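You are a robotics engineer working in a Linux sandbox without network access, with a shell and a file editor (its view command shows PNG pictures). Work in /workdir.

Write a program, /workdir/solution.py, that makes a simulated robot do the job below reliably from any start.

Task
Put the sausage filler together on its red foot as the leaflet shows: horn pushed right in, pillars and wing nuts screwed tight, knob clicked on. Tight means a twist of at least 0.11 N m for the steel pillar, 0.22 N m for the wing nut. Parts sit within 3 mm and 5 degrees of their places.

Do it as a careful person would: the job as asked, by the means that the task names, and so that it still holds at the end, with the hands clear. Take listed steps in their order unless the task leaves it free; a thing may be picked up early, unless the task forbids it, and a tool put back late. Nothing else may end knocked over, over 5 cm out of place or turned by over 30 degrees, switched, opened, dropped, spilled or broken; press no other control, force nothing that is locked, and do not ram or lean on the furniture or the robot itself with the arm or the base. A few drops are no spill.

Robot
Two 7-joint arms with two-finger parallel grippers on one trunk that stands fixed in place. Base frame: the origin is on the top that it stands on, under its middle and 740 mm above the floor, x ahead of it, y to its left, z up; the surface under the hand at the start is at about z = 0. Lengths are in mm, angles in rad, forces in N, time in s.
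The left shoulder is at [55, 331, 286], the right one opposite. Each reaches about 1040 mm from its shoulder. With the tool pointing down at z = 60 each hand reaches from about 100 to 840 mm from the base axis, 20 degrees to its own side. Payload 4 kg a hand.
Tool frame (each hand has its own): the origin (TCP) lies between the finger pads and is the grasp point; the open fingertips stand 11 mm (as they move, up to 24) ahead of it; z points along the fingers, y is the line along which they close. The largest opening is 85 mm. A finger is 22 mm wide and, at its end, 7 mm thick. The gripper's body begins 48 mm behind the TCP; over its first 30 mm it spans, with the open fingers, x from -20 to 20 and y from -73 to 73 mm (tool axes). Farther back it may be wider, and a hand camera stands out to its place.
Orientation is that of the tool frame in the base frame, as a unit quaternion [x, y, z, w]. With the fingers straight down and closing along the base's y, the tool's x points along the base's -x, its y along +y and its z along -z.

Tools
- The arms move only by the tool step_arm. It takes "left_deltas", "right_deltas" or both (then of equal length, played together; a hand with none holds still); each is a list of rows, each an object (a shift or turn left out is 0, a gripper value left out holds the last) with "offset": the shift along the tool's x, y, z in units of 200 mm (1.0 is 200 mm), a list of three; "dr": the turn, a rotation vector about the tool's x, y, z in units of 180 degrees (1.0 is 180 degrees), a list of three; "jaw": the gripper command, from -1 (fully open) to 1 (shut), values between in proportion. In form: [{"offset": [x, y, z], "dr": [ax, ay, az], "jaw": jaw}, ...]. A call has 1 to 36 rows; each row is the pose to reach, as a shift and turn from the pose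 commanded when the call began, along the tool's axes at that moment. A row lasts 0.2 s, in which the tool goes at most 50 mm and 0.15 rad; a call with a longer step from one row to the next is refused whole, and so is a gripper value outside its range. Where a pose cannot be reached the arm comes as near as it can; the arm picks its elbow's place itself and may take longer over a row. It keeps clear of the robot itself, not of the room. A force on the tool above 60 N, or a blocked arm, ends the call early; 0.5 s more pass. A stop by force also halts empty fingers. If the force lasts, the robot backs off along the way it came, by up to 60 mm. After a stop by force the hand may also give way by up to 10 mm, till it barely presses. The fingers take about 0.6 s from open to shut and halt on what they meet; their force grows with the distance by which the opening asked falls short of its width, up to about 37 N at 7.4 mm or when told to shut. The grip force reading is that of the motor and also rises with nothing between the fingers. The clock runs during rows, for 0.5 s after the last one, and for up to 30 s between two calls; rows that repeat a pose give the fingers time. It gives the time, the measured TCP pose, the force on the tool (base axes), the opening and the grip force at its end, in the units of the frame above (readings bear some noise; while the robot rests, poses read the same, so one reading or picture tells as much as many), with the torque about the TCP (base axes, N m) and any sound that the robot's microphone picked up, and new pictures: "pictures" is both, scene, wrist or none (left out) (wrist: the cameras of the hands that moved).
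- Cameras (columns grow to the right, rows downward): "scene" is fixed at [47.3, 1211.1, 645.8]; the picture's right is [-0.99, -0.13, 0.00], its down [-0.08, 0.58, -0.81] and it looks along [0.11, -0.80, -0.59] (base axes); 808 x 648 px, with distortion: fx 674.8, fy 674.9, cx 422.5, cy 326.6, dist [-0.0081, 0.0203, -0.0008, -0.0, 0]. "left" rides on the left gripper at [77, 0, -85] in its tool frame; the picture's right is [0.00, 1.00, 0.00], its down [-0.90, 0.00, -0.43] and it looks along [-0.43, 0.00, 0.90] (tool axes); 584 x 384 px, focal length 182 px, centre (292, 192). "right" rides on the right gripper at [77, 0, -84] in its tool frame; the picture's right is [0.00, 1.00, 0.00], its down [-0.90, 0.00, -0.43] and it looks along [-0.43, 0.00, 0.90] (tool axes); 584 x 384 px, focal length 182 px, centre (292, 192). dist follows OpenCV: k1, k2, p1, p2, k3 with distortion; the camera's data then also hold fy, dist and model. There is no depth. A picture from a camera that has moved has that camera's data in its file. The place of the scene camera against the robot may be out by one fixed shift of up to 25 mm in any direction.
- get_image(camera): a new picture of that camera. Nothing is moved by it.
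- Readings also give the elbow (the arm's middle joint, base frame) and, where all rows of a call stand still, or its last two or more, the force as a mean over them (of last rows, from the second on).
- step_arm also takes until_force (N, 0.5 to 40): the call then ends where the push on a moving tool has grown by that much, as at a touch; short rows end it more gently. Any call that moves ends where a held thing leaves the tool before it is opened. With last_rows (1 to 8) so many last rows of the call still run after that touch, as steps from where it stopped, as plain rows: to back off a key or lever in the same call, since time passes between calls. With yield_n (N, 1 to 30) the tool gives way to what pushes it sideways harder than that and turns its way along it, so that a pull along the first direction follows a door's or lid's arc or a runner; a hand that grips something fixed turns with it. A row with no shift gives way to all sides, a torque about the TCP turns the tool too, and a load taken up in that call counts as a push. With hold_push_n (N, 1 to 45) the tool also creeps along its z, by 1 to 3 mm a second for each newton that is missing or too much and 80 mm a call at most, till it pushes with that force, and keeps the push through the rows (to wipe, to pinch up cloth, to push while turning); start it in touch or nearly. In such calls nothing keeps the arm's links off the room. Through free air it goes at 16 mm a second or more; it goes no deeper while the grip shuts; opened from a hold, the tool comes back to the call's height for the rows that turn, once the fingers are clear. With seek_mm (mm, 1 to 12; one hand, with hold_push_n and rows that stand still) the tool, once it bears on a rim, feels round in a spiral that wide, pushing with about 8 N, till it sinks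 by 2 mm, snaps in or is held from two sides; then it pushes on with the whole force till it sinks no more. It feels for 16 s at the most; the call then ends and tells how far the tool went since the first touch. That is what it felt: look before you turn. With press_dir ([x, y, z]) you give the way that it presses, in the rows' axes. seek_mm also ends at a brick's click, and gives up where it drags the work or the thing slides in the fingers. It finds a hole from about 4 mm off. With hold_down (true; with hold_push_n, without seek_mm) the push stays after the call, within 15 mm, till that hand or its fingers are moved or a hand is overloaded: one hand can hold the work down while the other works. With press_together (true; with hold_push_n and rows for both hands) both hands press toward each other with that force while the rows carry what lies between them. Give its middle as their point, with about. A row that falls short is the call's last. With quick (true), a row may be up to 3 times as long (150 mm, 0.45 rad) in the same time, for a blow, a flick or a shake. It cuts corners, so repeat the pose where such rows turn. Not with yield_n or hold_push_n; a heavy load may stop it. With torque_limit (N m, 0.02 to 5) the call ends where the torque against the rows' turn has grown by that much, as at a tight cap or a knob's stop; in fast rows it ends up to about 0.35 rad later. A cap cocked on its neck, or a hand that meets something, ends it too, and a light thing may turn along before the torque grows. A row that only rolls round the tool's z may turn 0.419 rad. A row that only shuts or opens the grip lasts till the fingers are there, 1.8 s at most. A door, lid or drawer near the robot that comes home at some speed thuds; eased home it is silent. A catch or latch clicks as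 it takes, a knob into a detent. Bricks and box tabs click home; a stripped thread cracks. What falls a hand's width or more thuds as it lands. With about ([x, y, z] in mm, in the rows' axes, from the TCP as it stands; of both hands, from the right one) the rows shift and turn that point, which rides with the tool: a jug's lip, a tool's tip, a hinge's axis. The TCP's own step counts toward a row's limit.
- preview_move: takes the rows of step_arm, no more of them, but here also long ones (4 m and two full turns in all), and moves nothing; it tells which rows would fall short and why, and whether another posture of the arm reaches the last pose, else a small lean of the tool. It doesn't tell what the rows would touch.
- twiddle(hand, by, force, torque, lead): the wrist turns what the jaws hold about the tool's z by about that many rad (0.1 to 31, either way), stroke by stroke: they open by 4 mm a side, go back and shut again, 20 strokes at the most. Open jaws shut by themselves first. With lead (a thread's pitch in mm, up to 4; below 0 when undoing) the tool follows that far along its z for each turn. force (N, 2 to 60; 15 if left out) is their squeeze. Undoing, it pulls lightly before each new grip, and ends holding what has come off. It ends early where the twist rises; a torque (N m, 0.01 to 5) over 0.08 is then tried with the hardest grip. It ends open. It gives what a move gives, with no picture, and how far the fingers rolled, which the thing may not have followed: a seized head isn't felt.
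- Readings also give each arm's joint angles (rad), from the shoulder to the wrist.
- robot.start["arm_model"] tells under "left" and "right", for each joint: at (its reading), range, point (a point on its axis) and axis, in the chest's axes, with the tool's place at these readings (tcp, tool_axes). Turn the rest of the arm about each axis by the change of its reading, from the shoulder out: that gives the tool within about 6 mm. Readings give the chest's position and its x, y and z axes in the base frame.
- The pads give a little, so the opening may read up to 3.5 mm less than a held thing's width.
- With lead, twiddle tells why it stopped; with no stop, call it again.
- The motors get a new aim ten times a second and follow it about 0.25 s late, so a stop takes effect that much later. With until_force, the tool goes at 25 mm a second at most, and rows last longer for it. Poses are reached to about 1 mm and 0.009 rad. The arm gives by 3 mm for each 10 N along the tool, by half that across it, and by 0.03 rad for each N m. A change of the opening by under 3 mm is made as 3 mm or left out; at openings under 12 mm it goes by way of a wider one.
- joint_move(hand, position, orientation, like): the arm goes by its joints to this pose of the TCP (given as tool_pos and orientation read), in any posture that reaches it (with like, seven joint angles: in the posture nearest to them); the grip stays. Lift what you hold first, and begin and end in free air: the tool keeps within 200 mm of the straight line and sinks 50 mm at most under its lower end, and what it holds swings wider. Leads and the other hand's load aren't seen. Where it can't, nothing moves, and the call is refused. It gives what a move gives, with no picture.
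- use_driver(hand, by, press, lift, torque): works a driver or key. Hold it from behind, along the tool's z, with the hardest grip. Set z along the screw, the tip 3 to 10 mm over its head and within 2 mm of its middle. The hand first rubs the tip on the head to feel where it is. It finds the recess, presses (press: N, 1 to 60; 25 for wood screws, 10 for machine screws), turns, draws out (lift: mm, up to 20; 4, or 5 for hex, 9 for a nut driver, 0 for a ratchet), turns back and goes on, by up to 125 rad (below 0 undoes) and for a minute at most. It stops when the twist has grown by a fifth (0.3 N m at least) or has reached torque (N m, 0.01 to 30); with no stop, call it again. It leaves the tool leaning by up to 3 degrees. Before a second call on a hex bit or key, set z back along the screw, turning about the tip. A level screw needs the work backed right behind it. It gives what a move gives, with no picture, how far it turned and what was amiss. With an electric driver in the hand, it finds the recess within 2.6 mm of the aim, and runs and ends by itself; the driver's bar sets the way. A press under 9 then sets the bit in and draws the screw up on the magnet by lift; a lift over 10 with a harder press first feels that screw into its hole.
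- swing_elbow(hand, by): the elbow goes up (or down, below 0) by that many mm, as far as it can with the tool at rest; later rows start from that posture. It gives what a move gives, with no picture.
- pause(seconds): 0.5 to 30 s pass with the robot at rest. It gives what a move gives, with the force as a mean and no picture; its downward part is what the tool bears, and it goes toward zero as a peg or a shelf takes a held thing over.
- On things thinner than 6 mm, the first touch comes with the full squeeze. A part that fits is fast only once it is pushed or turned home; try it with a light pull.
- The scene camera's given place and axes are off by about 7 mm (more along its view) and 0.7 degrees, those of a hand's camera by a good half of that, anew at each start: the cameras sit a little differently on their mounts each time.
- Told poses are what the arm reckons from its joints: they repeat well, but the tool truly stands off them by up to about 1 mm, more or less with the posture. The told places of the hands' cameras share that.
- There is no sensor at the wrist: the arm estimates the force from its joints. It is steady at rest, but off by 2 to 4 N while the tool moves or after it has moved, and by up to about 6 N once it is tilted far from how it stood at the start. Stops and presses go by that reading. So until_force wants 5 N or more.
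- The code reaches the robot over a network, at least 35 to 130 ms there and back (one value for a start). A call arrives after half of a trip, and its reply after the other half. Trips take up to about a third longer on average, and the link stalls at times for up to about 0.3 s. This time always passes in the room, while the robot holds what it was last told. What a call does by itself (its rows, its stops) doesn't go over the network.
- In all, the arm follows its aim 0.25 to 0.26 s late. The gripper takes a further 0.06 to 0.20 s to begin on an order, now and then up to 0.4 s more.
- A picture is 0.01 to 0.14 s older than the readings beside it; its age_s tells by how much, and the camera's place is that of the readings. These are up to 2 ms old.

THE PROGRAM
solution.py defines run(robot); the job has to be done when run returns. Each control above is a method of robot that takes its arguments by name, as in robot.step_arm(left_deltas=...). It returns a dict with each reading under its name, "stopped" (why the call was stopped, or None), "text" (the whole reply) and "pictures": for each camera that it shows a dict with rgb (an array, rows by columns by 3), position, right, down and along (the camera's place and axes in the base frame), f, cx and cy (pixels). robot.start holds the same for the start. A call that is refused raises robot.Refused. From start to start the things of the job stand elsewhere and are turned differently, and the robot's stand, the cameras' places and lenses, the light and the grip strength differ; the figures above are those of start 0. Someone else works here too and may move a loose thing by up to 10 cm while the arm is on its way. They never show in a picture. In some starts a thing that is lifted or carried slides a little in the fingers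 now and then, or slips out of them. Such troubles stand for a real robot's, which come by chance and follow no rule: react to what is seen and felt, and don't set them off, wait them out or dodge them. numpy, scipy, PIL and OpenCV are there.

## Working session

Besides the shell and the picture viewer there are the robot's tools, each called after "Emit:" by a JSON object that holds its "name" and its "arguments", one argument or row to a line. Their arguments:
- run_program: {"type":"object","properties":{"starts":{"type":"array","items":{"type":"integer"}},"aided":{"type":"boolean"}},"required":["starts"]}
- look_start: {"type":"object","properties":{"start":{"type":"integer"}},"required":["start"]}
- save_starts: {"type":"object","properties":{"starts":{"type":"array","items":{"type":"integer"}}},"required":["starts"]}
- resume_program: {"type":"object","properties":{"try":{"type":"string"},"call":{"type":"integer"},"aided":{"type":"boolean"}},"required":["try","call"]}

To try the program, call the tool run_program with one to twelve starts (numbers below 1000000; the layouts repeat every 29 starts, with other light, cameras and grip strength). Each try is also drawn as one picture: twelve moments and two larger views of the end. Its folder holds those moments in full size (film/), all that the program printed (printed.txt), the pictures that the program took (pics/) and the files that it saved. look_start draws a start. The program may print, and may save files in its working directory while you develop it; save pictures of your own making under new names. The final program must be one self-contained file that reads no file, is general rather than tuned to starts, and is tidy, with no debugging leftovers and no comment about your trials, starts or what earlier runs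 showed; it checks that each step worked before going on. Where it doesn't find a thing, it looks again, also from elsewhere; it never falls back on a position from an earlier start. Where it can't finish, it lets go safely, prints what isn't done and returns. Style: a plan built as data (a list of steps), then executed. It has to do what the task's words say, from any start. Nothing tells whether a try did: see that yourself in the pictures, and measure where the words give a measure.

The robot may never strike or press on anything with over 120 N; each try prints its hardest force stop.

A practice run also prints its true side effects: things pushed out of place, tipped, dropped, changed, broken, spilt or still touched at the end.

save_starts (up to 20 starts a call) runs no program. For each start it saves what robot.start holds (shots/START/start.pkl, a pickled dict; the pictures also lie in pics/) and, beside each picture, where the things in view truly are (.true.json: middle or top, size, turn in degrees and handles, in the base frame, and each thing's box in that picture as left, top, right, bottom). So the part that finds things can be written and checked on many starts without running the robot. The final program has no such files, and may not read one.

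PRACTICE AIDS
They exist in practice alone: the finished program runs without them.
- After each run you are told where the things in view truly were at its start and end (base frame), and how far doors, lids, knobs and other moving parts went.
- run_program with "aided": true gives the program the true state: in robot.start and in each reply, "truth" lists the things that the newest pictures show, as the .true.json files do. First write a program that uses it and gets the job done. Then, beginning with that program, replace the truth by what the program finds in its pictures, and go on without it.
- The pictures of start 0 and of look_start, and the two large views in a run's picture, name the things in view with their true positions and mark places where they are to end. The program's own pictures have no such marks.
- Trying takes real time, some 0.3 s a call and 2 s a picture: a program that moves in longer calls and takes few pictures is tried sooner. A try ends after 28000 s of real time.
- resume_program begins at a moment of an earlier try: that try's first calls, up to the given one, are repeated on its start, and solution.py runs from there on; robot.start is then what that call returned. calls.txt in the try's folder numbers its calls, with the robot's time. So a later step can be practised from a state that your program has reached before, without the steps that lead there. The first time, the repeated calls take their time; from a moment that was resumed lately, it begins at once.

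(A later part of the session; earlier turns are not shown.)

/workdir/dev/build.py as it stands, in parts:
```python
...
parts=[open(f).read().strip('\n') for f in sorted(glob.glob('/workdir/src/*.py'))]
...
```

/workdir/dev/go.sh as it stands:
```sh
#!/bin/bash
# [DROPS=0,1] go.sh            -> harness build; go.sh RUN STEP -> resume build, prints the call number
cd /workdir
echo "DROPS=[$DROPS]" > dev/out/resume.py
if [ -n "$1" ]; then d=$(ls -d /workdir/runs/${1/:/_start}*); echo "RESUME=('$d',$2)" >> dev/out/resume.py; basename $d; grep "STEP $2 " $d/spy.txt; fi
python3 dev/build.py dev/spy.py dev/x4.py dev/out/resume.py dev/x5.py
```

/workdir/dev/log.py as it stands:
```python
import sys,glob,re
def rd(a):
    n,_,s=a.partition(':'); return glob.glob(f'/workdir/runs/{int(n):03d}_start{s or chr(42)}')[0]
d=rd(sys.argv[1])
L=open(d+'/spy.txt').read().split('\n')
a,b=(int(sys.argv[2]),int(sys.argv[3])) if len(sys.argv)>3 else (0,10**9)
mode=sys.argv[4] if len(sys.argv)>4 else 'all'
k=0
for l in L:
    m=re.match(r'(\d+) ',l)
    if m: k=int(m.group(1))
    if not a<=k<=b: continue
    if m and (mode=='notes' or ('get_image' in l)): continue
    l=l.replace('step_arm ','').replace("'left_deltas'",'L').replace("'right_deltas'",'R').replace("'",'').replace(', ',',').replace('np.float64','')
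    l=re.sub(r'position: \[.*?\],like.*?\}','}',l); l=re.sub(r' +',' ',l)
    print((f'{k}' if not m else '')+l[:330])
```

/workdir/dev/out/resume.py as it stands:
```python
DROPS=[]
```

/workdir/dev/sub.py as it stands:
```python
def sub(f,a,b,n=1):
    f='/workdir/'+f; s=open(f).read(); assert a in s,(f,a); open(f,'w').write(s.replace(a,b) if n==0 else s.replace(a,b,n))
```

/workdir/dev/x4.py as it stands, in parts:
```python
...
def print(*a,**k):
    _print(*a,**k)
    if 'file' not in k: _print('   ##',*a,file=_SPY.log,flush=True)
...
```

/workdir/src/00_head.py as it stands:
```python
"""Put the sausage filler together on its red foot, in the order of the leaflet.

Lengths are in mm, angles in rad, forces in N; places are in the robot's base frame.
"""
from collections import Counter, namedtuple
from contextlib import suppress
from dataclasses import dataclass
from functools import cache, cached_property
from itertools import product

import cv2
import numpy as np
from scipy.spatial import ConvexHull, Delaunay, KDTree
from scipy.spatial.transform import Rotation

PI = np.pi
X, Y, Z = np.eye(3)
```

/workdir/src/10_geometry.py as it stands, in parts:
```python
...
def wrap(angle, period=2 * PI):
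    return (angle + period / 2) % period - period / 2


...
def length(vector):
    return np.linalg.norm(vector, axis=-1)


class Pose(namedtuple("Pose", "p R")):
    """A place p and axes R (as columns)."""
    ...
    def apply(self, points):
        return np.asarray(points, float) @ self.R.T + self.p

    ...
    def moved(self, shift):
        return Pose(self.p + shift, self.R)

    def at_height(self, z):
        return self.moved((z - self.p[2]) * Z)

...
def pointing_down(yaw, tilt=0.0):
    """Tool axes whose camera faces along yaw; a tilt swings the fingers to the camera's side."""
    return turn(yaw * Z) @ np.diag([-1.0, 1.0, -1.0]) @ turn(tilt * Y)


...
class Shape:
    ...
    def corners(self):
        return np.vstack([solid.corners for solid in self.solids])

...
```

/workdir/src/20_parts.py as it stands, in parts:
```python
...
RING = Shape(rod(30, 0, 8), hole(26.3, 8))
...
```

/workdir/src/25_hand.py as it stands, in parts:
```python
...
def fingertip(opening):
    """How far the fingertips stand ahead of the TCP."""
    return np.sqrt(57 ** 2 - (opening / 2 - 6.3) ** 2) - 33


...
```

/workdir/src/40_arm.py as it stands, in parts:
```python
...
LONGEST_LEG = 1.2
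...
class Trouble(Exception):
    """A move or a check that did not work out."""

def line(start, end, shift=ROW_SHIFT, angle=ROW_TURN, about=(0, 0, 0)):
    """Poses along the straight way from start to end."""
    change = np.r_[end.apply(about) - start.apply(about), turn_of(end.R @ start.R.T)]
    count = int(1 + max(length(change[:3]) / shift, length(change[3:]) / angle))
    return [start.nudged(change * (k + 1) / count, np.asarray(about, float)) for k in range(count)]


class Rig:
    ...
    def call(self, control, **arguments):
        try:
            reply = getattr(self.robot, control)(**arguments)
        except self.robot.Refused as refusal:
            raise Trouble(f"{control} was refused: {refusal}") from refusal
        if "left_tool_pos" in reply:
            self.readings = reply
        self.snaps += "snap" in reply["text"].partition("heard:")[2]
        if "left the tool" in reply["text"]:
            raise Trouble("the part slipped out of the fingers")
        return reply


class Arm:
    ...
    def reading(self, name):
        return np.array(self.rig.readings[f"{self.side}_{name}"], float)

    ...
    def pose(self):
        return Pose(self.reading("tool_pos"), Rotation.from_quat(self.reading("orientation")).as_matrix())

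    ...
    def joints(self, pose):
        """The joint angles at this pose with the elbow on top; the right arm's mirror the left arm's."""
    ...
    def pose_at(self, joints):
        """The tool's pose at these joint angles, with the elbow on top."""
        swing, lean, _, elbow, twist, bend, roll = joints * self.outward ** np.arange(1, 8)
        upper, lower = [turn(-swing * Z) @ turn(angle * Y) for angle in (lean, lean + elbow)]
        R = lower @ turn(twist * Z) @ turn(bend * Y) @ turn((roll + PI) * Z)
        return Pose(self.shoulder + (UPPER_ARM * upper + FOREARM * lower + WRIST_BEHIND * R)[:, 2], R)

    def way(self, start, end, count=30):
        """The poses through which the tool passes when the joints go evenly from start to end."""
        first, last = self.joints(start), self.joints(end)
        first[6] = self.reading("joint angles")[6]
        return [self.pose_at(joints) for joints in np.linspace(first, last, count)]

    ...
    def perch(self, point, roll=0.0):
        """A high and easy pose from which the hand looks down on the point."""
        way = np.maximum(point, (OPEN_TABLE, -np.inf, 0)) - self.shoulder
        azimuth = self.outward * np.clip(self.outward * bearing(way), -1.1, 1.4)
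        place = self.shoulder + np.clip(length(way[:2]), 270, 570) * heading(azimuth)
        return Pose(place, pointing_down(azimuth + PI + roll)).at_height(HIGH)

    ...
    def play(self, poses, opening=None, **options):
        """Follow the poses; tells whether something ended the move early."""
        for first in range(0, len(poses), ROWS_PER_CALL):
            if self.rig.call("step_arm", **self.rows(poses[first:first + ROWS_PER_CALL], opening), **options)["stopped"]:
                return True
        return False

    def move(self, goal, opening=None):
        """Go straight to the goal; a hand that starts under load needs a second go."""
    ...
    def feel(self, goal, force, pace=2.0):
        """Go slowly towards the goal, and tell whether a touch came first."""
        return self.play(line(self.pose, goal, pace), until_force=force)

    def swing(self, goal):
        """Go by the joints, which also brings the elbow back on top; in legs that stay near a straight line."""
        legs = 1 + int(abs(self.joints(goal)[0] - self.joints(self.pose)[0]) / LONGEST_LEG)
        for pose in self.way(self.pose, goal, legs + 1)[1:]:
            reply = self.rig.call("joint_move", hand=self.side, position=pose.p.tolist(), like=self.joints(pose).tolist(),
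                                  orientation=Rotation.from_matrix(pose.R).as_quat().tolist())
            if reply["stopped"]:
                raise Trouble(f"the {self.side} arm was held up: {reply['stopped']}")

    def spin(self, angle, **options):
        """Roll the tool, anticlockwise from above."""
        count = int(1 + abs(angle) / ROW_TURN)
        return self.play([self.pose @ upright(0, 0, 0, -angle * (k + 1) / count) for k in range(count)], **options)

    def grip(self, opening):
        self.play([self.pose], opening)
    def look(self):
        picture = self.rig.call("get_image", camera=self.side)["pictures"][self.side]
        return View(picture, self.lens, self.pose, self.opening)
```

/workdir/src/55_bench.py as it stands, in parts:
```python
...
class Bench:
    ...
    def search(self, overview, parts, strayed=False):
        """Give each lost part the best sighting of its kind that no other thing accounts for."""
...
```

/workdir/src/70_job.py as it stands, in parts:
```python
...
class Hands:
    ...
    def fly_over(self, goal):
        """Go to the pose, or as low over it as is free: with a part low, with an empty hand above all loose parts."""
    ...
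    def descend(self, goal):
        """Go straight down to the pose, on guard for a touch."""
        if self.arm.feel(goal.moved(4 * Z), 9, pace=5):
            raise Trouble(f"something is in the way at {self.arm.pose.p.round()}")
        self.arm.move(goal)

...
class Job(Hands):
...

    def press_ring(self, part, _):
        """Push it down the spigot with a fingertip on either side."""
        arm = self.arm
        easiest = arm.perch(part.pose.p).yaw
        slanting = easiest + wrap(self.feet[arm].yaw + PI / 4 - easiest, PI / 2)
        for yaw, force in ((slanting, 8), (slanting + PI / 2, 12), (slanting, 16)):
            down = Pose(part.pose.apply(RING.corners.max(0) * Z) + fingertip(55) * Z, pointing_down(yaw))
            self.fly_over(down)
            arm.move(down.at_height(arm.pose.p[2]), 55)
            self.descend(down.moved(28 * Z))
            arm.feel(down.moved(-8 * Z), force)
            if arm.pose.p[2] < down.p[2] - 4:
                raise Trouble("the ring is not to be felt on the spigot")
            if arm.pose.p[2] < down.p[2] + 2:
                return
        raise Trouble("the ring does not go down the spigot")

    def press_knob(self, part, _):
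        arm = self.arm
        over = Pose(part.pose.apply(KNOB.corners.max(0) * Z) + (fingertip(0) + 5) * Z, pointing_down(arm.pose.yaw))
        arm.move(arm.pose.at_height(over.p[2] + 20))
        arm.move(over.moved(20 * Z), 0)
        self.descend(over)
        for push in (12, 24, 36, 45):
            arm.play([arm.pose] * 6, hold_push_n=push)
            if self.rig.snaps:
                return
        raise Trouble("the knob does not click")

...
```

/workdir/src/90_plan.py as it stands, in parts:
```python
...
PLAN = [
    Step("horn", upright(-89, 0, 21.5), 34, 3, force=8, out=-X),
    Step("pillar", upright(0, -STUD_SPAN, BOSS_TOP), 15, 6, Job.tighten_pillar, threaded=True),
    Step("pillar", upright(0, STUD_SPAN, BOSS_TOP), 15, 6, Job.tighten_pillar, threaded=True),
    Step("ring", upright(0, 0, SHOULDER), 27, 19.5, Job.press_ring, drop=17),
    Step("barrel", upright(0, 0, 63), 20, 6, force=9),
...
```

```bash
cd /workdir/dev && cat > p.py <<'EOF'
from sub import sub
s=open('/workdir/src/70_job.py').read()
a=s.index('    def press_ring(');b=s.index('    def press_knob(')
s=s[:a]+'''    def press_ring(self, part, _):
        """With a fingertip on either side, push it flush with the spigot's top and then down the spigot."""
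        arm = self.arm
        easiest = arm.perch(part.pose.p).yaw
        slanting = easiest + wrap(self.feet[arm].yaw + PI / 4 - easiest, PI / 2)
        for yaw, force in ((slanting, 8), (slanting + PI / 2, 12), (slanting, 16), (slanting + PI / 2, 16)):
            down = Pose(part.pose.apply(RING.corners.max(0) * Z) + fingertip(55) * Z, pointing_down(yaw))
            self.fly_over(down)
            for opening in (46, 55):
                arm.move(down.at_height(max(arm.pose.p[2], down.p[2] + 32)), opening)
                self.descend(down.moved(24 * Z))
                arm.feel(down.moved(-8 * Z), force)
            if arm.pose.p[2] < down.p[2] - 4:
                raise Trouble("the ring is not to be felt on the spigot")
            if arm.pose.p[2] < down.p[2] + 2:
                return
        raise Trouble("the ring does not go down the spigot")

'''+s[b:]
open('/workdir/src/70_job.py','w').write(s)
EOF
python3 p.py && cat > x6.py <<'EOF'

def _x(self,step):
    ring=self.bench.parts[5]; ring.pose=self.feet[self.arm]@PLAN[3].seat; ring.fitted=True
    for p,s in zip(self.bench.parts[3:5],PLAN[1:3]): pass
    try: self.press_ring(ring,None); print('pressed')
    except Trouble as e: print(e)
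    self.arm.move(self.arm.pose.at_height(200)); self.arm.look(); print([t for t in _SPY.truth if 'ring' in t['name']]); raise SystemExit
def _x2(self,step):
    try: _x(self,step)
    except SystemExit: raise Trouble('end')
Job.do=_x2; Job.withdraw=lambda s:None
EOF
cd .. && dev/go.sh 046:62 3 && python3 dev/build.py dev/spy.py dev/x4.py dev/out/resume.py dev/x5.py dev/x6.py
```

```text
046_start62
   # =========== STEP 3 ring at spy call 214
```

Emit:
{"name": "resume_program", "arguments": {
  "try": "046_start62",
  "call": 254,
  "aided": true
}}

```text
start 62: the program ran to its end; ended at 713 s after 22 calls; force stops 0; side effects: none; picture: runs/047_start62/film.png
truly, at the start (base frame, mm): orange seal ring middle [197.0, 292.0, 4.0], turned 155.0 degrees; steel barrel middle [50.0, 183.0, 45.0], turned -124.0 degrees; white piston middle [222.0, 431.0, 66.0], turned -15.0 degrees; red crossbar middle [90.0, 507.0, 7.0], turned 73.0 degrees; rubber buffer middle [339.0, 181.0, 7.0], turned 149.0 degrees; white filling horn middle [235.0, 624.0, 13.0], turned -94.0 degrees; steel pillar middle [332.0, 532.0, 88.0], turned -90.0 degrees; steel pillar middle [392.0, 531.0, 88.0], turned -90.0 degrees; wing nut middle [288.0, 681.0, 11.0], turned -130.0 degrees; wing nut middle [406.0, 701.0, 11.0], turned -167.0 degrees; wooden push knob middle [398.0, 163.0, 17.0], turned -85.0 degrees; green resistor block middle [364.0, 4.0, 11.0], turned -87.0 degrees; blue link middle [302.0, 3.0, 8.0], turned -87.0 degrees; blue link middle [357.0, -80.0, 8.0], turned -94.0 degrees; blue link middle [240.0, 5.0, 8.0], turned -94.0 degrees; white back panel middle [332.0, 825.0, 112.0], turned 90.0 degrees
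truly, at the end (base frame, mm): orange seal ring middle [310.0, 369.0, 59.0], turned 111.0 degrees; steel barrel middle [50.0, 183.0, 45.0], turned -124.0 degrees; white piston middle [361.0, 630.0, 66.0], turned -120.0 degrees; red crossbar middle [90.0, 507.0, 7.0], turned 73.0 degrees; rubber buffer middle [339.0, 181.0, 7.0], turned 149.0 degrees; white filling horn middle [220.0, 370.0, 32.0], turned -90.0 degrees; steel pillar middle [310.0, 308.0, 102.0], turned -166.0 degrees; steel pillar middle [310.0, 432.0, 102.0], turned -166.0 degrees; wing nut middle [288.0, 681.0, 11.0], turned -130.0 degrees; wing nut middle [406.0, 701.0, 11.0], turned -167.0 degrees; wooden push knob middle [398.0, 163.0, 17.0], turned -85.0 degrees; pillar block middle [361.0, 530.0, 13.0], turned -1.0 degrees; sausage filler leaflet middle [569.0, 471.0, 133.0], turned -98.0 degrees; blue link middle [302.0, 3.0, 8.0], turned -87.0 degrees; green resistor block middle [364.0, 4.0, 11.0], turned -87.0 degrees; blue link middle [240.0, 5.0, 8.0], turned -94.0 degrees
horn: done
pillar: done
pillar: done
pressed
[{'name': 'orange seal ring', 'centre': [310.0, 369.0, 59.0], 'size': [60.0, 60.0, 8.0], 'yaw': 111.0, 'tilt': 0, 'foot_top_z': [55.0, 63.0]}]
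Stopped, as end. Not done: ring, barrel, piston, crossbar, nut, nut, buffer, knob.
```

```bash
cd /workdir/dev && python3 log.py 47 0 30 | grep "feel True" | cut -c1-120; cat > x6.py <<'EOF'

def _x2(self,step):
    arm=self.arm; start=arm.pose
    def jm(name,pose,like=True,back=True):
        try:
            kw=dict(like=arm.joints(pose).tolist()) if like else {}
            self.rig.call("joint_move",hand=arm.side,position=pose.p.tolist(),orientation=Rotation.from_matrix(pose.R).as_quat().tolist(),**kw)
            print(name,'ok',arm.reading('joint angles'))
            if back: jm('  back',start,back=False)
            return True
        except Trouble as e: print(name,'refused',pose.p,arm.joints(pose))
    goal=arm.pose_at(np.array([-0.48,0.42,0,1.59,0.43,1.18,1.36]))
    W=arm.way(start,goal,9)
    for k in (1,2,4,6,8): jm(f'way {k}',W[k])
    jm('high',goal.moved(60*Z))
    jm('level',Pose(goal.p,pointing_down(goal.yaw)))
    jm('shift only',Pose(goal.p,start.R))
    jm('turn only',Pose(start.p,goal.R))
    raise Trouble('end')
_dd=Job.do
Job.do=_x2; Job.withdraw=lambda s:None
EOF
cd .. && dev/go.sh 046:62 8 && python3 dev/build.py dev/spy.py dev/x4.py dev/out/resume.py dev/x5.py dev/x6.py
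```

```text
5 # feel True short [-1.05 -0.28 21.59] 
9 # feel True short [ 0.25 -0.28 18.19] 
16 # feel True short [-0.25 -0.28 21.29] 
20 # feel True short [0.05 0.42 7.79] 
046_start62
   # =========== STEP 8 nut at spy call 482
```

Emit:
{"name": "resume_program", "arguments": {
  "try": "046_start62",
  "call": 494,
  "aided": true
}}

```text
start 62: the program ran to its end; ended at 1254 s after 17 calls; force stops 0; side effects: none; picture: runs/048_start62/film.png
truly, at the start (base frame, mm): orange seal ring middle [197.0, 292.0, 4.0], turned 155.0 degrees; steel barrel middle [50.0, 183.0, 45.0], turned -124.0 degrees; white piston middle [222.0, 431.0, 66.0], turned -15.0 degrees; red crossbar middle [90.0, 507.0, 7.0], turned 73.0 degrees; rubber buffer middle [339.0, 181.0, 7.0], turned 149.0 degrees; white filling horn middle [235.0, 624.0, 13.0], turned -94.0 degrees; steel pillar middle [332.0, 532.0, 88.0], turned -90.0 degrees; steel pillar middle [392.0, 531.0, 88.0], turned -90.0 degrees; wing nut middle [288.0, 681.0, 11.0], turned -130.0 degrees; wing nut middle [406.0, 701.0, 11.0], turned -167.0 degrees; wooden push knob middle [398.0, 163.0, 17.0], turned -85.0 degrees; green resistor block middle [364.0, 4.0, 11.0], turned -87.0 degrees; blue link middle [302.0, 3.0, 8.0], turned -87.0 degrees; blue link middle [357.0, -80.0, 8.0], turned -94.0 degrees; blue link middle [240.0, 5.0, 8.0], turned -94.0 degrees; white back panel middle [332.0, 825.0, 112.0], turned 90.0 degrees
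truly, at the end (base frame, mm): orange seal ring middle [310.0, 370.0, 68.0], turned 111.0 degrees; steel barrel middle [124.0, 136.0, 29.0], turned -122.0 degrees; white piston middle [311.0, 371.0, 141.0], turned -151.0 degrees; red crossbar middle [311.0, 370.0, 161.0], turned 90.0 degrees; rubber buffer middle [339.0, 181.0, 7.0], turned 149.0 degrees; white filling horn middle [220.0, 370.0, 32.0], turned -90.0 degrees; steel pillar middle [310.0, 308.0, 102.0], turned -166.0 degrees; steel pillar middle [310.0, 432.0, 102.0], turned -166.0 degrees; wing nut middle [338.0, 687.0, 8.0], turned 131.0 degrees; wing nut middle [310.0, 308.0, 178.0], turned -137.0 degrees; wooden push knob middle [398.0, 163.0, 17.0], turned -85.0 degrees; white back panel middle [332.0, 825.0, 112.0], turned 90.0 degrees; clear front panel middle [370.0, 825.0, 112.0], turned 90.0 degrees; notched end panel middle [412.0, 825.0, 112.0], turned 90.0 degrees; notched end panel middle [452.0, 825.0, 112.0], turned 90.0 degrees; panel rack middle [391.0, 825.0, 21.0], turned 90.0 degrees
horn: done
pillar: done
pillar: done
ring: done
barrel: done
piston: done
crossbar: done
nut: done
way 1 ok [-1.18  0.4  -0.01  1.62 -0.27  1.28 -0.72]
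  back ok [-1.29  0.4  -0.03  1.62 -0.36  1.29 -1.04]
way 2 ok [-1.09  0.41 -0.02  1.61 -0.16  1.26 -0.43]
  back ok [-1.29  0.4  -0.03  1.61 -0.36  1.3  -1.04]
way 4 ok [-0.87  0.41  0.01  1.6   0.03  1.24  0.18]
  back ok [-1.29  0.4  -0.01  1.62 -0.37  1.3  -1.03]
way 6 refused [355.72 652.56 234.47] [-0.68  0.42  0.    1.6   0.23  1.21  0.77]
way 8 ok [-0.5   0.42 -0.02  1.59  0.44  1.18  1.35]
  back ok [-1.28  0.4  -0.02  1.62 -0.37  1.29 -1.04]
high ok [-0.49  0.37 -0.02  1.46  0.41  1.34  1.43]
  back ok [-1.27  0.4  -0.    1.62 -0.37  1.3  -1.03]
level ok [-0.77  0.43 -0.04  1.5   0.01  1.22  1.78]
  back ok [-1.29  0.4  -0.02  1.62 -0.37  1.29 -1.04]
shift only ok [-1.    0.44 -0.01  1.56 -0.41  1.22 -1.29]
  back ok [-1.29  0.4  -0.03  1.62 -0.36  1.29 -1.04]
turn only ok [-0.74  0.25 -0.02  1.84  0.46  1.02  1.54]
  back ok [-1.3   0.4  -0.03  1.62 -0.36  1.29 -1.04]
Stopped, as end. Not done: nut, buffer, knob.
```

```bash
cd /workdir/dev && cat > p.py <<'EOF'
from sub import sub
sub('src/40_arm.py','''def line(start''','''class Refusal(Trouble):
    """A call that the robot would not make."""


def line(start''')
sub('src/40_arm.py','raise Trouble(f"{control} was refused','raise Refusal(f"{control} was refused')
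s=open('/workdir/src/40_arm.py').read()
a=s.index('    def swing(');b=s.index('    def spin(')
s=s[:a]+'''    def swing(self, goal):
        """Go by the joints, which also brings the elbow back on top; in legs that stay near a straight line."""
        legs = 1 + int(abs(self.joints(goal)[0] - self.joints(self.pose)[0]) / LONGEST_LEG)
        for pose in self.way(self.pose, goal, legs + 1)[1:]:
            try:
                stopped = self.rig.call("joint_move", hand=self.side, like=self.joints(pose).tolist(),
                                        position=pose.p.tolist(),
                                        orientation=Rotation.from_matrix(pose.R).as_quat().tolist())["stopped"]
            except Refusal:
                stations = [self.pose, *self.way(self.pose, pose)[1:]]
                stopped = self.play([row for start, end in pairwise(stations) for row in line(start, end)])
            if stopped or length(self.pose.p - pose.p) > 15:
                raise Trouble(f"the {self.side} arm was held up at {self.pose.p.round()}")

'''+s[b:]
open('/workdir/src/40_arm.py','w').write(s)
sub('src/00_head.py','import product','import pairwise, product')
EOF
python3 p.py; cd ..; python3 dev/log.py 46:88 574 777 notes | grep -v "confirm" | cut -c1-170 | awk '!/feel True/ || NR%3==0' | head -60; python3 dev/log.py 46:61 182 255 notes | grep "take\|##\|search\|feel True\|catch" | cut -c1-170
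```

```text
574 # fit nut n=1 sup=0.68 moved [0.04 0.18 0.72] err [ 0.28 -0.09 0.97] yaw -174.5/-175.0 tilt 0.9/0 z0 [168.0,189.0]
574 ## nut: done
574 # =========== STEP 9 buffer at spy call 574
574 # > take buffer right tilt 0 fits True [370. 31.86 0. ]->[198.42 41.86 168. ]
582 # feel False short [-0.31 0.09 0.06] 
585 # feel False short [-0.15 0.52 0.26] 
587 # > insert 
587 # > carry_over 
590 # feel False short [ 0.02 -0.29 0.9 ] [198.75 41.91 232.9 ]
591 # > see_cargo 
592 # fit buffer n=1 sup=0.41 moved [-0.08 -0.09 -0.11] err [-0.13 -1.08 -0.08] yaw -120.3/57.0 tilt 0.4/0 z0 [228.0,242.0]
592 # fit buffer n=1 sup=0.46 moved [-0.88 -1.54 -2.3 ] err [-0.94 -2.54 -2.27] yaw -120.3/57.0 tilt 0.2/0 z0 [228.0,242.0]
592 # fit buffer n=1 sup=0.40 moved [0.66 0.98 5.32] err [ 0.6 -0.01 0.35] yaw -120.2/57.0 tilt 25.4/0 z0 [228.0,242.0]
592 # fit buffer n=1 sup=0.35 moved [-0.4 -0.65 -4.79] err [ -0.46 -1.65 -14.76] yaw -120.3/57.0 tilt 0.5/0 z0 [228.0,242.0]
596 # feel True short [ 0.27 0.69 38.9 ] [199.19 42.82 203.9 ]
608 # feel True short [ 0.52 -0.46 39. ] [200.21 42.54 204. ]
620 # feel True short [ 0.12 0.14 31.4 ] [197.91 41.38 196.4 ]
632 # feel True short [ 0.14 0.67 39.7 ] [200.44 44.33 204.7 ]
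644 # feel True short [-0.17 0.34 38.5 ] [199.53 40.45 203.5 ]
656 # feel True short [ 1.24 0.45 38.3 ] [197.72 42.18 203.3 ]
668 # feel True short [-0.1 0.32 39.5 ] [199.28 44.54 204.5 ]
680 # feel True short [ 0.26 -0.71 39.4 ] [201.42 43.9 204.4 ]
692 # feel True short [-0.31 0.4 39.8 ] [201.37 40.6 204.8 ]
704 # feel True short [ 0.6 0.6 40.5] [198.31 39.54 205.5 ]
716 # feel True short [ 0.25 -0.2 39.3 ] [195.78 42.32 204.3 ]
728 # feel True short [ 0.14 0.21 39.6 ] [198.44 45.63 204.6 ]
733 ## buffer: the buffer does not go in
733 # > recover 
733 # > see_cargo 
734 # fit buffer n=1 sup=0.36 moved [-0.04 -0.36 0.04] err [-0.67 -2.32 -1.78] yaw -120.4/56.0 tilt 1.1/9 z0 [217.0,236.0]
734 # fit buffer n=1 sup=0.53 moved [ 0.02 -0.27 0.06] err [-0.6 -2.23 -1.76] yaw -120.4/56.0 tilt 9.3/9 z0 [217.0,236.0]
734 # fit buffer n=1 sup=0.54 moved [-0.09 -0.49 4.74] err [-0.72 -2.44 -2.08] yaw -120.4/56.0 tilt 9.3/9 z0 [217.0,236.0]
734 # fit buffer n=1 sup=0.35 moved [1.01 1.59 1.22] err [ 0.39 -0.36 -10.6 ] yaw -120.5/56.0 tilt 2.8/9 z0 [217.0,236.0]
734 # > set_down 
734 # > carry_over 
738 # feel False short [ 0.01 0.06 -0.58] [289.99 -48.13 15.42]
738 # > see_cargo 
739 # fit buffer n=1 sup=0.41 moved [-0. 0.01 0.06] err [ 1.98 0.71 -1.22] yaw 15.0/-169.0 tilt 0.5/8 z0 [15.0,33.0]
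739 # fit buffer n=1 sup=0.49 moved [-0.65 -0.14 0.64] err [ 1.34 0.56 -0.64] yaw 15.0/-169.0 tilt 7.1/8 z0 [15.0,33.0]
739 # fit buffer n=1 sup=0.49 moved [-0.46 -0.08 5.36] err [ 1.52 0.62 -0.91] yaw 15.0/-169.0 tilt 7.2/8 z0 [15.0,33.0]
739 # fit buffer n=1 sup=0.37 moved [ 1.49 0.33 -3.39] err [ 3.48 1.04 -14.67] yaw 15.0/-169.0 tilt 8.7/8 z0 [15.0,33.0]
740 # > let_go 
741 # > look_round 
741 # > circle 
751 # truth {name: rubber buffer,centre: [289.0,-49.0,7.0],size: [26.0,26.0,14.0],yaw: -169.0,tilt: 0,foot_top_z: [0.0,14.0]}
751 # > take buffer left tilt 0 fits True [289.12 -49.03 0. ]->[198.42 41.86 168. ]
759 # feel False short [ 0.19 -0.03 -0.94] 
762 # feel False short [-0.24 0.25 0.16] 
764 # > insert 
764 # > carry_over 
767 # feel False short [-0.26 0.87 -0. ] [198.15 42.76 232. ]
768 # > see_cargo 
769 # fit buffer n=1 sup=0.33 moved [ 0.05 0.17 -0.12] err [-0.21 0.38 0.21] yaw -119.6/57.0 tilt 0.3/0 z0 [228.0,242.0]
769 # fit buffer n=1 sup=0.41 moved [-1.21 -1.91 -3.34] err [-1.47 -1.7 -3.01] yaw -119.6/57.0 tilt 0.4/0 z0 [228.0,242.0]
769 # fit buffer n=1 sup=0.42 moved [-1.46 -2.26 1.09] err [-1.72 -2.05 -3.58] yaw -119.6/57.0 tilt 0.5/0 z0 [228.0,242.0]
769 # fit buffer n=1 sup=0.28 moved [-0.16 -0.23 -4.56] err [ -0.42 -0.02 -14.23] yaw -119.6/57.0 tilt 1.5/0 z0 [228.0,242.0]
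773 # feel True short [-0.86 -0.05 2.28] [197.49 41.88 167.28]
773 # > let_go 
774 # > shows_in_place 
777 # fit buffer n=1 sup=0.59 moved [-1.17 -0.26 -0.38] err [-0.75 0.6 -0.38] yaw -119.7/56.0 tilt 0.5/0 z0 [168.0,182.0]
182 ## pillar: joint_move was refused: it found no way there; nothing moved
187 # feel True short [ 0.99 0.27 30.69] [364.89 493.19 11.03]
198 # > take pillar left tilt 60 fits False [367.78 496.39 9.9 ]->[200. 660.28 0. ]
210 ## pillar: joint_move was refused: it found no way there; nothing moved
216 # feel True short [-0.37 0.08 30.44] [399.84 340.72 0.52]
227 # > take pillar left tilt 0 fits True [399.41 340.27 0. ]->[310.71 432.28 30. ]
245 # feel True short [-0.33 0.05 6.9 ] [310.18 432.19 33.9 ]
245 # > catch_thread 
247 # < catch_thread True
255 ## pillar: done
255 # > take ring left tilt 15 fits False [217.12 243.98 0. ]->[410. 480.28 0. ]
```

```bash
cd /workdir && cat > dev/hops.py <<'EOF'
import sys,glob,re
# per insertion: where each touch came (held part's origin minus the seat)
for d in sorted(sum((glob.glob(f'/workdir/runs/{int(a):03d}_*') for a in sys.argv[2:]),[])):
    try: L=open(d+'/spy.txt').read().split('\n')
    except OSError: continue
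    cur=None
    for l in L:
        m=re.search(r'> take (\w+) (\w+) tilt (\d+) fits True .*->\[(.*)\]',l)
        if m: kind=m.group(1); seat=[float(x) for x in m.group(4).split()]; head=f'{d[-11:]} {kind} {m.group(2)[0]}{m.group(3)}'
        if '> insert' in l: cur=[]
        m=re.search(r'feel True short \[.*?\] \[(.*)\]',l)
        if m and cur is not None:
            p=[float(x) for x in m.group(1).split()]; cur.append('(%.1f,%.1f|%.1f)'%tuple(a-b for a,b in zip(p,seat)))
        if cur is not None and ('> let_go' in l or '##' in l):
            if sys.argv[1] in (kind,'all'): print(head,len(cur),' '.join(cur) if sys.argv[1]!='all' else '',l.strip() if '##' in l else '')
            cur=None
EOF
python3 dev/hops.py buffer 40 41 42 43 44 46; python3 dev/hops.py knob 40 41 42 43 44 46;  python3 dev/hops.py crossbar 40 41 42 43 44 46; python3 dev/hops.py pillar 43 44 46 | cut -c1-420
```

```text
040_start47 buffer l7 0  
041_start58 buffer l0 1 (0.1,0.3|-0.5) 
043_start69 buffer l22 3 (0.3,-0.5|37.2) (0.0,0.4|36.9) (-0.6,-0.6|-0.2) 
043_start79 buffer l0 2 (-0.3,-0.2|36.8) (-0.8,-0.3|-0.1) 
046_start61 buffer l0 4 (0.2,-0.3|36.1) (-0.0,-0.1|36.4) (0.1,-0.4|23.1) (0.0,0.1|-0.2) 
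046_start88 buffer r0 35 (0.8,1.0|35.9) (0.0,-1.3|28.7) (0.3,0.1|34.9) (1.8,0.7|36.0) (1.2,0.2|35.3) (0.2,-1.2|29.7) (-0.5,-0.5|28.4) (-0.8,-0.5|28.5) (0.3,1.7|35.9) (2.0,2.5|36.7) (2.8,0.7|36.8) (2.1,-0.0|36.5) (1.1,-1.4|35.5) (-0.0,-1.9|36.5) (-1.1,-1.2|27.4) (-0.7,0.3|35.3) (-1.8,1.4|36.7) (0.0,2.2|36.4) (0.9,2.7|36.5) (0.1,0.1|34.3) (0.4,0.5|34.8) (3.0,2.0|36.4) (4.0,1.3|36.8) (3.4,0.0|37.0) (3.0,-1.3|36.8) (1.5,-2.1|37.1) (1.4,-3.3|38.0) (-0.1,-2.3|37.5) (-1.5,-2.0|37.0) (-2.4,-0.1|36.5) (-2.6,0.5|36.3) (-2.7,2.2|37.4) (-1.6,3.7|37.0) (0.0,3.8|36.6) (2.4,4.1|36.1) ## buffer: the buffer does not go in
046_start88 buffer l0 1 (-0.9,0.0|-0.7) 
040_start47 knob l0 1 (0.2,-0.5|1.3) 
041_start58 knob l7 1 (0.4,0.3|1.1) 
043_start69 knob l0 8 (0.4,0.6|13.5) (-0.5,-0.2|12.2) (0.2,-0.2|12.5) (-0.2,0.9|13.0) (1.3,0.7|13.7) (1.1,-1.1|13.2) (-0.2,-1.4|11.6) (-0.8,-1.0|1.3) 
043_start79 knob l0 1 (-0.2,-0.1|1.4) 
046_start61 knob l7 1 (0.4,-0.3|1.3) 
046_start88 knob l7 1 (0.4,-0.2|1.5) 
041_start58 crossbar l0 1 (0.0,-0.6|-0.9) 
041_start79 crossbar r0 1 (0.1,0.1|18.8) 
043_start69 crossbar l7 8 (1.1,0.5|20.4) (0.2,0.3|20.0) (-0.1,-0.2|20.4) (0.0,0.8|20.0) (1.3,0.5|20.1) (1.7,-0.9|20.4) (0.2,-1.2|20.0) (-1.0,-0.8|-0.7) 
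043_start79 crossbar r0 2 (-0.6,0.6|18.8) (-0.9,-0.2|0.2) 
046_start61 crossbar l15 1 (0.3,-0.1|-0.8) 
046_start62 crossbar l22 1 (-0.4,-0.6|-0.9) 
046_start88 crossbar l30 1 (-0.5,-0.3|-1.0) 
043_start59 pillar l0 0  ## pillar: the part slipped out of the fingers
043_start59 pillar l0 35 (1.5,-1.1|8.3) (1.7,-1.1|8.4) (0.9,-0.9|10.2) (1.0,-1.1|8.6) (1.1,-0.7|8.5) (1.2,-0.8|8.6) (1.3,-0.8|8.9) (-1.4,1.0|13.2) (1.6,-0.9|8.8) (0.7,1.8|13.1) (0.9,-0.3|8.8) (1.0,-1.0|9.3) (0.8,-0.3|9.1) (0.2,-2.6|13.4) (-1.3,-1.7|13.5) (-1.8,-0.7|13.5) (-2.3,0.9|13.2) (-0.6,1.7|13.6) (0.8,-0.6|9.3) (0.9,-0.9|9.5) (0.8,-0.4|9.6) (2.0,2.3|13.9) (3.6,0.7|13.6) (3.8,-0.9|13.8) (3.6,-2.0|13.6) (1.4,-3.8
043_start59 pillar l0 35 (-1.0,0.9|12.2) (0.8,-1.2|12.0) (-0.6,-0.3|12.2) (0.5,0.5|11.8) (0.4,-0.1|12.1) (-0.2,-0.7|12.1) (-0.5,-1.3|12.1) (-1.5,-0.1|12.4) (-0.0,1.6|12.0) (1.6,1.6|12.2) (2.0,-0.2|12.1) (3.0,-1.3|11.8) (0.4,-1.1|11.9) (-0.6,-1.8|11.8) (-1.4,-1.6|11.6) (-1.3,-0.5|11.9) (-1.5,0.6|12.0) (-2.0,1.9|11.8) (1.6,4.0|7.5) (-0.0,-0.7|11.9) (0.1,-0.3|12.0) (2.6,1.5|11.8) (3.8,0.8|11.9) (2.9,0.4|11.8) (2.6,-2.1|
043_start59 pillar l0 35 (1.6,-2.0|9.1) (2.1,-1.9|9.7) (-0.7,0.3|13.6) (-0.5,0.7|13.5) (1.3,-2.0|9.7) (1.7,-1.7|10.0) (-1.2,-0.9|14.0) (-1.6,-0.1|14.0) (-0.6,0.4|14.0) (1.5,1.8|14.0) (2.7,1.4|13.9) (1.1,-0.9|9.8) (1.1,-1.2|9.9) (1.4,-2.0|9.9) (-1.7,-1.4|14.1) (-3.5,-0.3|14.2) (-1.8,1.4|14.1) (-1.2,2.7|14.0) (0.1,2.2|14.1) (1.7,-1.5|9.9) (1.2,-1.0|10.1) (2.6,2.2|14.4) (3.0,0.4|14.1) (3.4,-0.4|14.0) (3.8,-0.8|14.1) (2.
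043_start59 pillar l0 9 (0.2,-0.7|9.7) (-0.4,-0.5|9.9) (-0.7,-0.6|9.4) (0.5,1.3|9.7) (0.5,0.1|9.5) (-0.2,-1.0|9.8) (-1.6,-1.3|9.4) (-0.7,0.5|9.6) (1.1,2.1|5.2) 
043_start59 pillar l0 35 (-0.9,0.6|13.6) (0.3,-0.8|13.8) (0.3,0.3|13.3) (1.4,0.8|13.4) (1.4,-0.7|13.4) (0.0,-0.7|13.5) (0.0,-0.7|13.5) (-1.5,0.3|13.6) (-0.9,1.6|13.7) (1.4,3.4|9.4) (2.7,0.4|13.5) (2.8,-0.7|13.7) (1.2,-2.4|13.6) (-0.6,-1.6|13.6) (-1.2,-1.8|13.5) (-2.6,0.8|13.3) (-1.0,0.4|13.3) (-2.1,0.9|13.7) (1.1,3.2|9.4) (-0.4,0.1|13.4) (0.2,-0.5|13.2) (1.5,3.3|9.5) (3.2,0.9|13.5) (3.5,-0.5|13.4) (2.4,-1.6|13.3) (2.
043_start59 pillar l0 35 (1.9,-0.9|8.0) (2.3,-1.0|8.5) (-0.3,-0.9|12.3) (0.9,1.1|12.4) (2.1,-0.8|8.2) (1.7,-1.2|8.7) (-1.1,0.4|13.3) (-0.7,0.3|12.8) (0.4,0.6|12.6) (2.1,2.0|13.0) (1.7,-1.1|8.8) (1.5,-0.5|9.0) (1.4,-0.4|9.2) (-0.5,-2.4|13.1) (-1.5,-2.0|12.8) (-1.9,-0.6|13.6) (-1.7,1.6|13.2) (-0.6,2.4|12.8) (0.7,2.5|13.3) (1.7,-0.6|9.1) (1.1,-0.7|9.3) (3.1,2.8|13.7) (0.5,-0.5|9.6) (3.4,1.0|13.6) (1.4,-0.3|9.3) (0.8,-2.
043_start59 pillar l0 35 (0.5,-0.0|12.1) (0.1,0.8|12.2) (0.0,-0.3|11.9) (1.0,0.4|11.9) (1.5,-1.7|12.0) (0.4,-0.4|12.2) (-0.7,-0.6|12.0) (-0.3,0.7|12.0) (0.3,0.3|11.6) (1.4,3.5|7.8) (2.2,0.6|11.7) (3.1,-1.2|12.1) (0.7,-2.0|11.9) (-0.5,-2.4|11.6) (-2.1,-1.1|12.1) (-3.8,-0.5|11.8) (-1.9,0.7|11.6) (-1.3,2.4|11.8) (1.2,2.9|7.5) (0.5,-1.0|11.9) (-0.1,-0.0|11.5) (2.4,2.1|10.7) (3.8,2.7|12.1) (3.5,0.2|12.1) (3.4,-1.8|11.6) (
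043_start59 pillar l0 35 (1.6,-1.1|8.2) (1.8,-0.7|8.5) (-0.1,0.6|12.0) (1.2,-0.7|8.6) (1.3,-0.4|8.5) (1.2,-0.6|8.8) (1.4,-0.8|8.7) (-1.7,-0.1|13.4) (1.1,-0.7|9.1) (1.0,-0.5|9.2) (1.0,-0.4|9.1) (1.1,-0.6|9.4) (1.3,-0.4|9.3) (-1.4,-2.4|13.6) (-2.4,-1.6|13.7) (-2.3,-0.5|13.8) (-1.2,1.0|13.3) (-0.9,1.5|13.7) (0.4,2.8|13.7) (1.0,-0.4|9.3) (0.8,-0.3|9.4) (2.4,2.0|13.7) (3.9,0.4|13.8) (3.5,-0.6|13.8) (3.3,-1.2|13.7) (1.3,-2
043_start59 pillar l0 35 (0.6,-0.6|12.2) (0.1,-0.9|12.2) (0.5,-0.5|12.3) (0.7,-0.1|11.8) (0.6,0.2|12.1) (-0.2,-1.7|13.1) (-1.7,-0.7|12.9) (-0.6,-0.2|13.1) (0.2,0.8|12.9) (1.7,4.0|9.0) (1.6,-0.5|13.1) (2.0,-0.4|13.4) (2.1,-2.1|12.9) (-0.1,-2.6|13.0) (-1.7,-1.0|13.2) (-1.8,-0.6|13.3) (-2.3,1.0|12.9) (-2.0,2.5|13.2) (1.5,3.8|9.2) (0.7,-0.9|13.5) (-0.8,0.4|13.4) (1.6,3.9|9.2) (4.2,0.4|15.5) (3.6,-0.9|15.2) (2.9,-2.2|15.8
043_start59 pillar l0 35 (-0.2,-0.2|12.1) (0.2,0.3|11.7) (-0.6,0.2|12.2) (2.2,-1.0|8.2) (2.2,-1.3|8.1) (-0.4,-0.8|12.3) (-0.7,-0.1|12.5) (-0.6,-0.2|12.0) (-0.9,0.8|12.1) (2.3,-1.3|8.3) (2.2,-1.1|8.6) (2.3,-1.1|8.8) (2.7,-1.1|8.8) (-0.7,-2.0|13.1) (-2.0,-0.3|12.9) (-1.6,-0.5|13.3) (-1.3,0.8|12.7) (-0.8,1.9|12.5) (0.6,2.1|12.6) (2.7,-1.4|8.9) (0.8,-0.2|13.0) (2.1,3.0|13.4) (1.8,-0.9|8.9) (1.9,-1.0|9.3) (1.2,-0.6|9.2) (
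043_start59 pillar l0 35 (0.2,-0.8|13.2) (-0.1,-0.5|13.3) (-0.0,-0.6|13.1) (1.2,3.4|9.2) (1.0,-0.3|13.1) (0.7,-1.6|13.2) (-1.2,-1.0|13.6) (-2.1,0.4|13.1) (0.9,0.7|13.3) (1.2,3.2|9.4) (2.8,0.0|13.7) (2.0,-0.4|13.1) (0.6,-2.4|13.1) (-0.6,-2.9|13.1) (-1.8,-1.7|13.4) (-2.4,-0.5|13.3) (-2.6,1.7|13.3) (1.1,2.9|9.2) (1.4,3.2|9.5) (-0.6,-0.1|13.8) (0.4,0.3|13.8) (1.4,3.0|9.4) (3.2,1.0|13.8) (3.5,-0.4|13.7) (2.4,-1.9|13.7) (2
043_start59 pillar l0 35 (2.6,-0.7|8.0) (-0.4,0.1|12.1) (2.5,-1.2|8.1) (-0.0,0.9|12.5) (1.7,-0.9|8.1) (1.8,-1.0|8.3) (2.0,-0.8|8.5) (-2.3,0.1|13.0) (-0.3,1.4|12.4) (2.2,-0.9|8.6) (2.0,-1.0|8.6) (1.5,-1.0|8.9) (1.3,-0.9|9.1) (-0.5,-2.4|13.4) (-0.9,-2.2|12.8) (-2.8,-0.2|13.4) (-1.8,0.1|13.1) (-0.9,1.9|13.4) (-0.3,2.2|13.5) (1.6,-0.6|9.0) (-1.0,-0.0|13.5) (2.5,2.1|13.5) (3.3,0.9|13.5) (1.4,-0.2|9.2) (0.8,-0.3|9.3) (1.6,
043_start69 pillar l0 9 (0.5,0.1|8.0) (0.8,-0.2|8.1) (0.4,-0.7|7.9) (0.6,1.0|7.7) (1.9,0.7|7.7) (2.1,-1.0|7.8) (0.9,-0.7|7.8) (-0.5,-0.9|7.7) (-1.4,-0.6|3.5) 
043_start69 pillar l0 19 (0.2,-0.3|8.0) (-0.1,-0.3|7.9) (0.8,1.0|7.9) (0.6,1.8|7.6) (2.1,0.6|8.0) (1.0,-1.4|8.0) (-0.4,-1.6|8.0) (-0.3,0.3|7.6) (-1.2,0.1|7.7) (0.9,2.8|7.6) (2.3,2.0|7.4) (2.5,0.7|7.8) (1.8,-1.2|8.0) (1.9,-1.5|8.0) (0.1,-2.2|7.6) (-0.9,-1.1|7.6) (-1.7,-1.5|7.6) (-2.6,0.5|7.5) (-1.5,0.4|3.2) 
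043_start79 pillar l0 1 (-0.3,-0.3|5.2) 
043_start79 pillar l0 1 (-0.9,-0.1|3.8) 
044_start71 pillar l0 0  ## pillar: test drop
044_start71 pillar l0 0  ## pillar: the part slipped out of the fingers
044_start71 pillar l0 1 (0.4,-0.3|5.0) 
044_start72 pillar l0 0  ## pillar: test drop
044_start72 pillar l0 1 (0.8,-0.6|3.8) 
046_start61 pillar l0 1 (-0.4,0.1|4.0) 
046_start61 pillar l0 0  ## pillar: the part slipped out of the fingers
046_start61 pillar l0 1 (-0.5,-0.1|3.9) 
046_start62 pillar l0 4 (0.4,0.2|8.4) (0.0,0.1|8.0) (0.1,0.7|8.1) (-1.2,1.6|4.0) 
046_start62 pillar l0 3 (-0.2,-0.1|7.9) (0.6,0.0|8.2) (-0.5,1.4|4.2) 
046_start88 pillar l0 4 (0.2,-1.4|8.1) (0.2,-0.6|7.9) (-0.0,0.1|8.1) (0.3,2.5|4.0) 
046_start88 pillar l0 2 (-0.5,0.2|8.1) (-0.8,0.5|4.0) 
```

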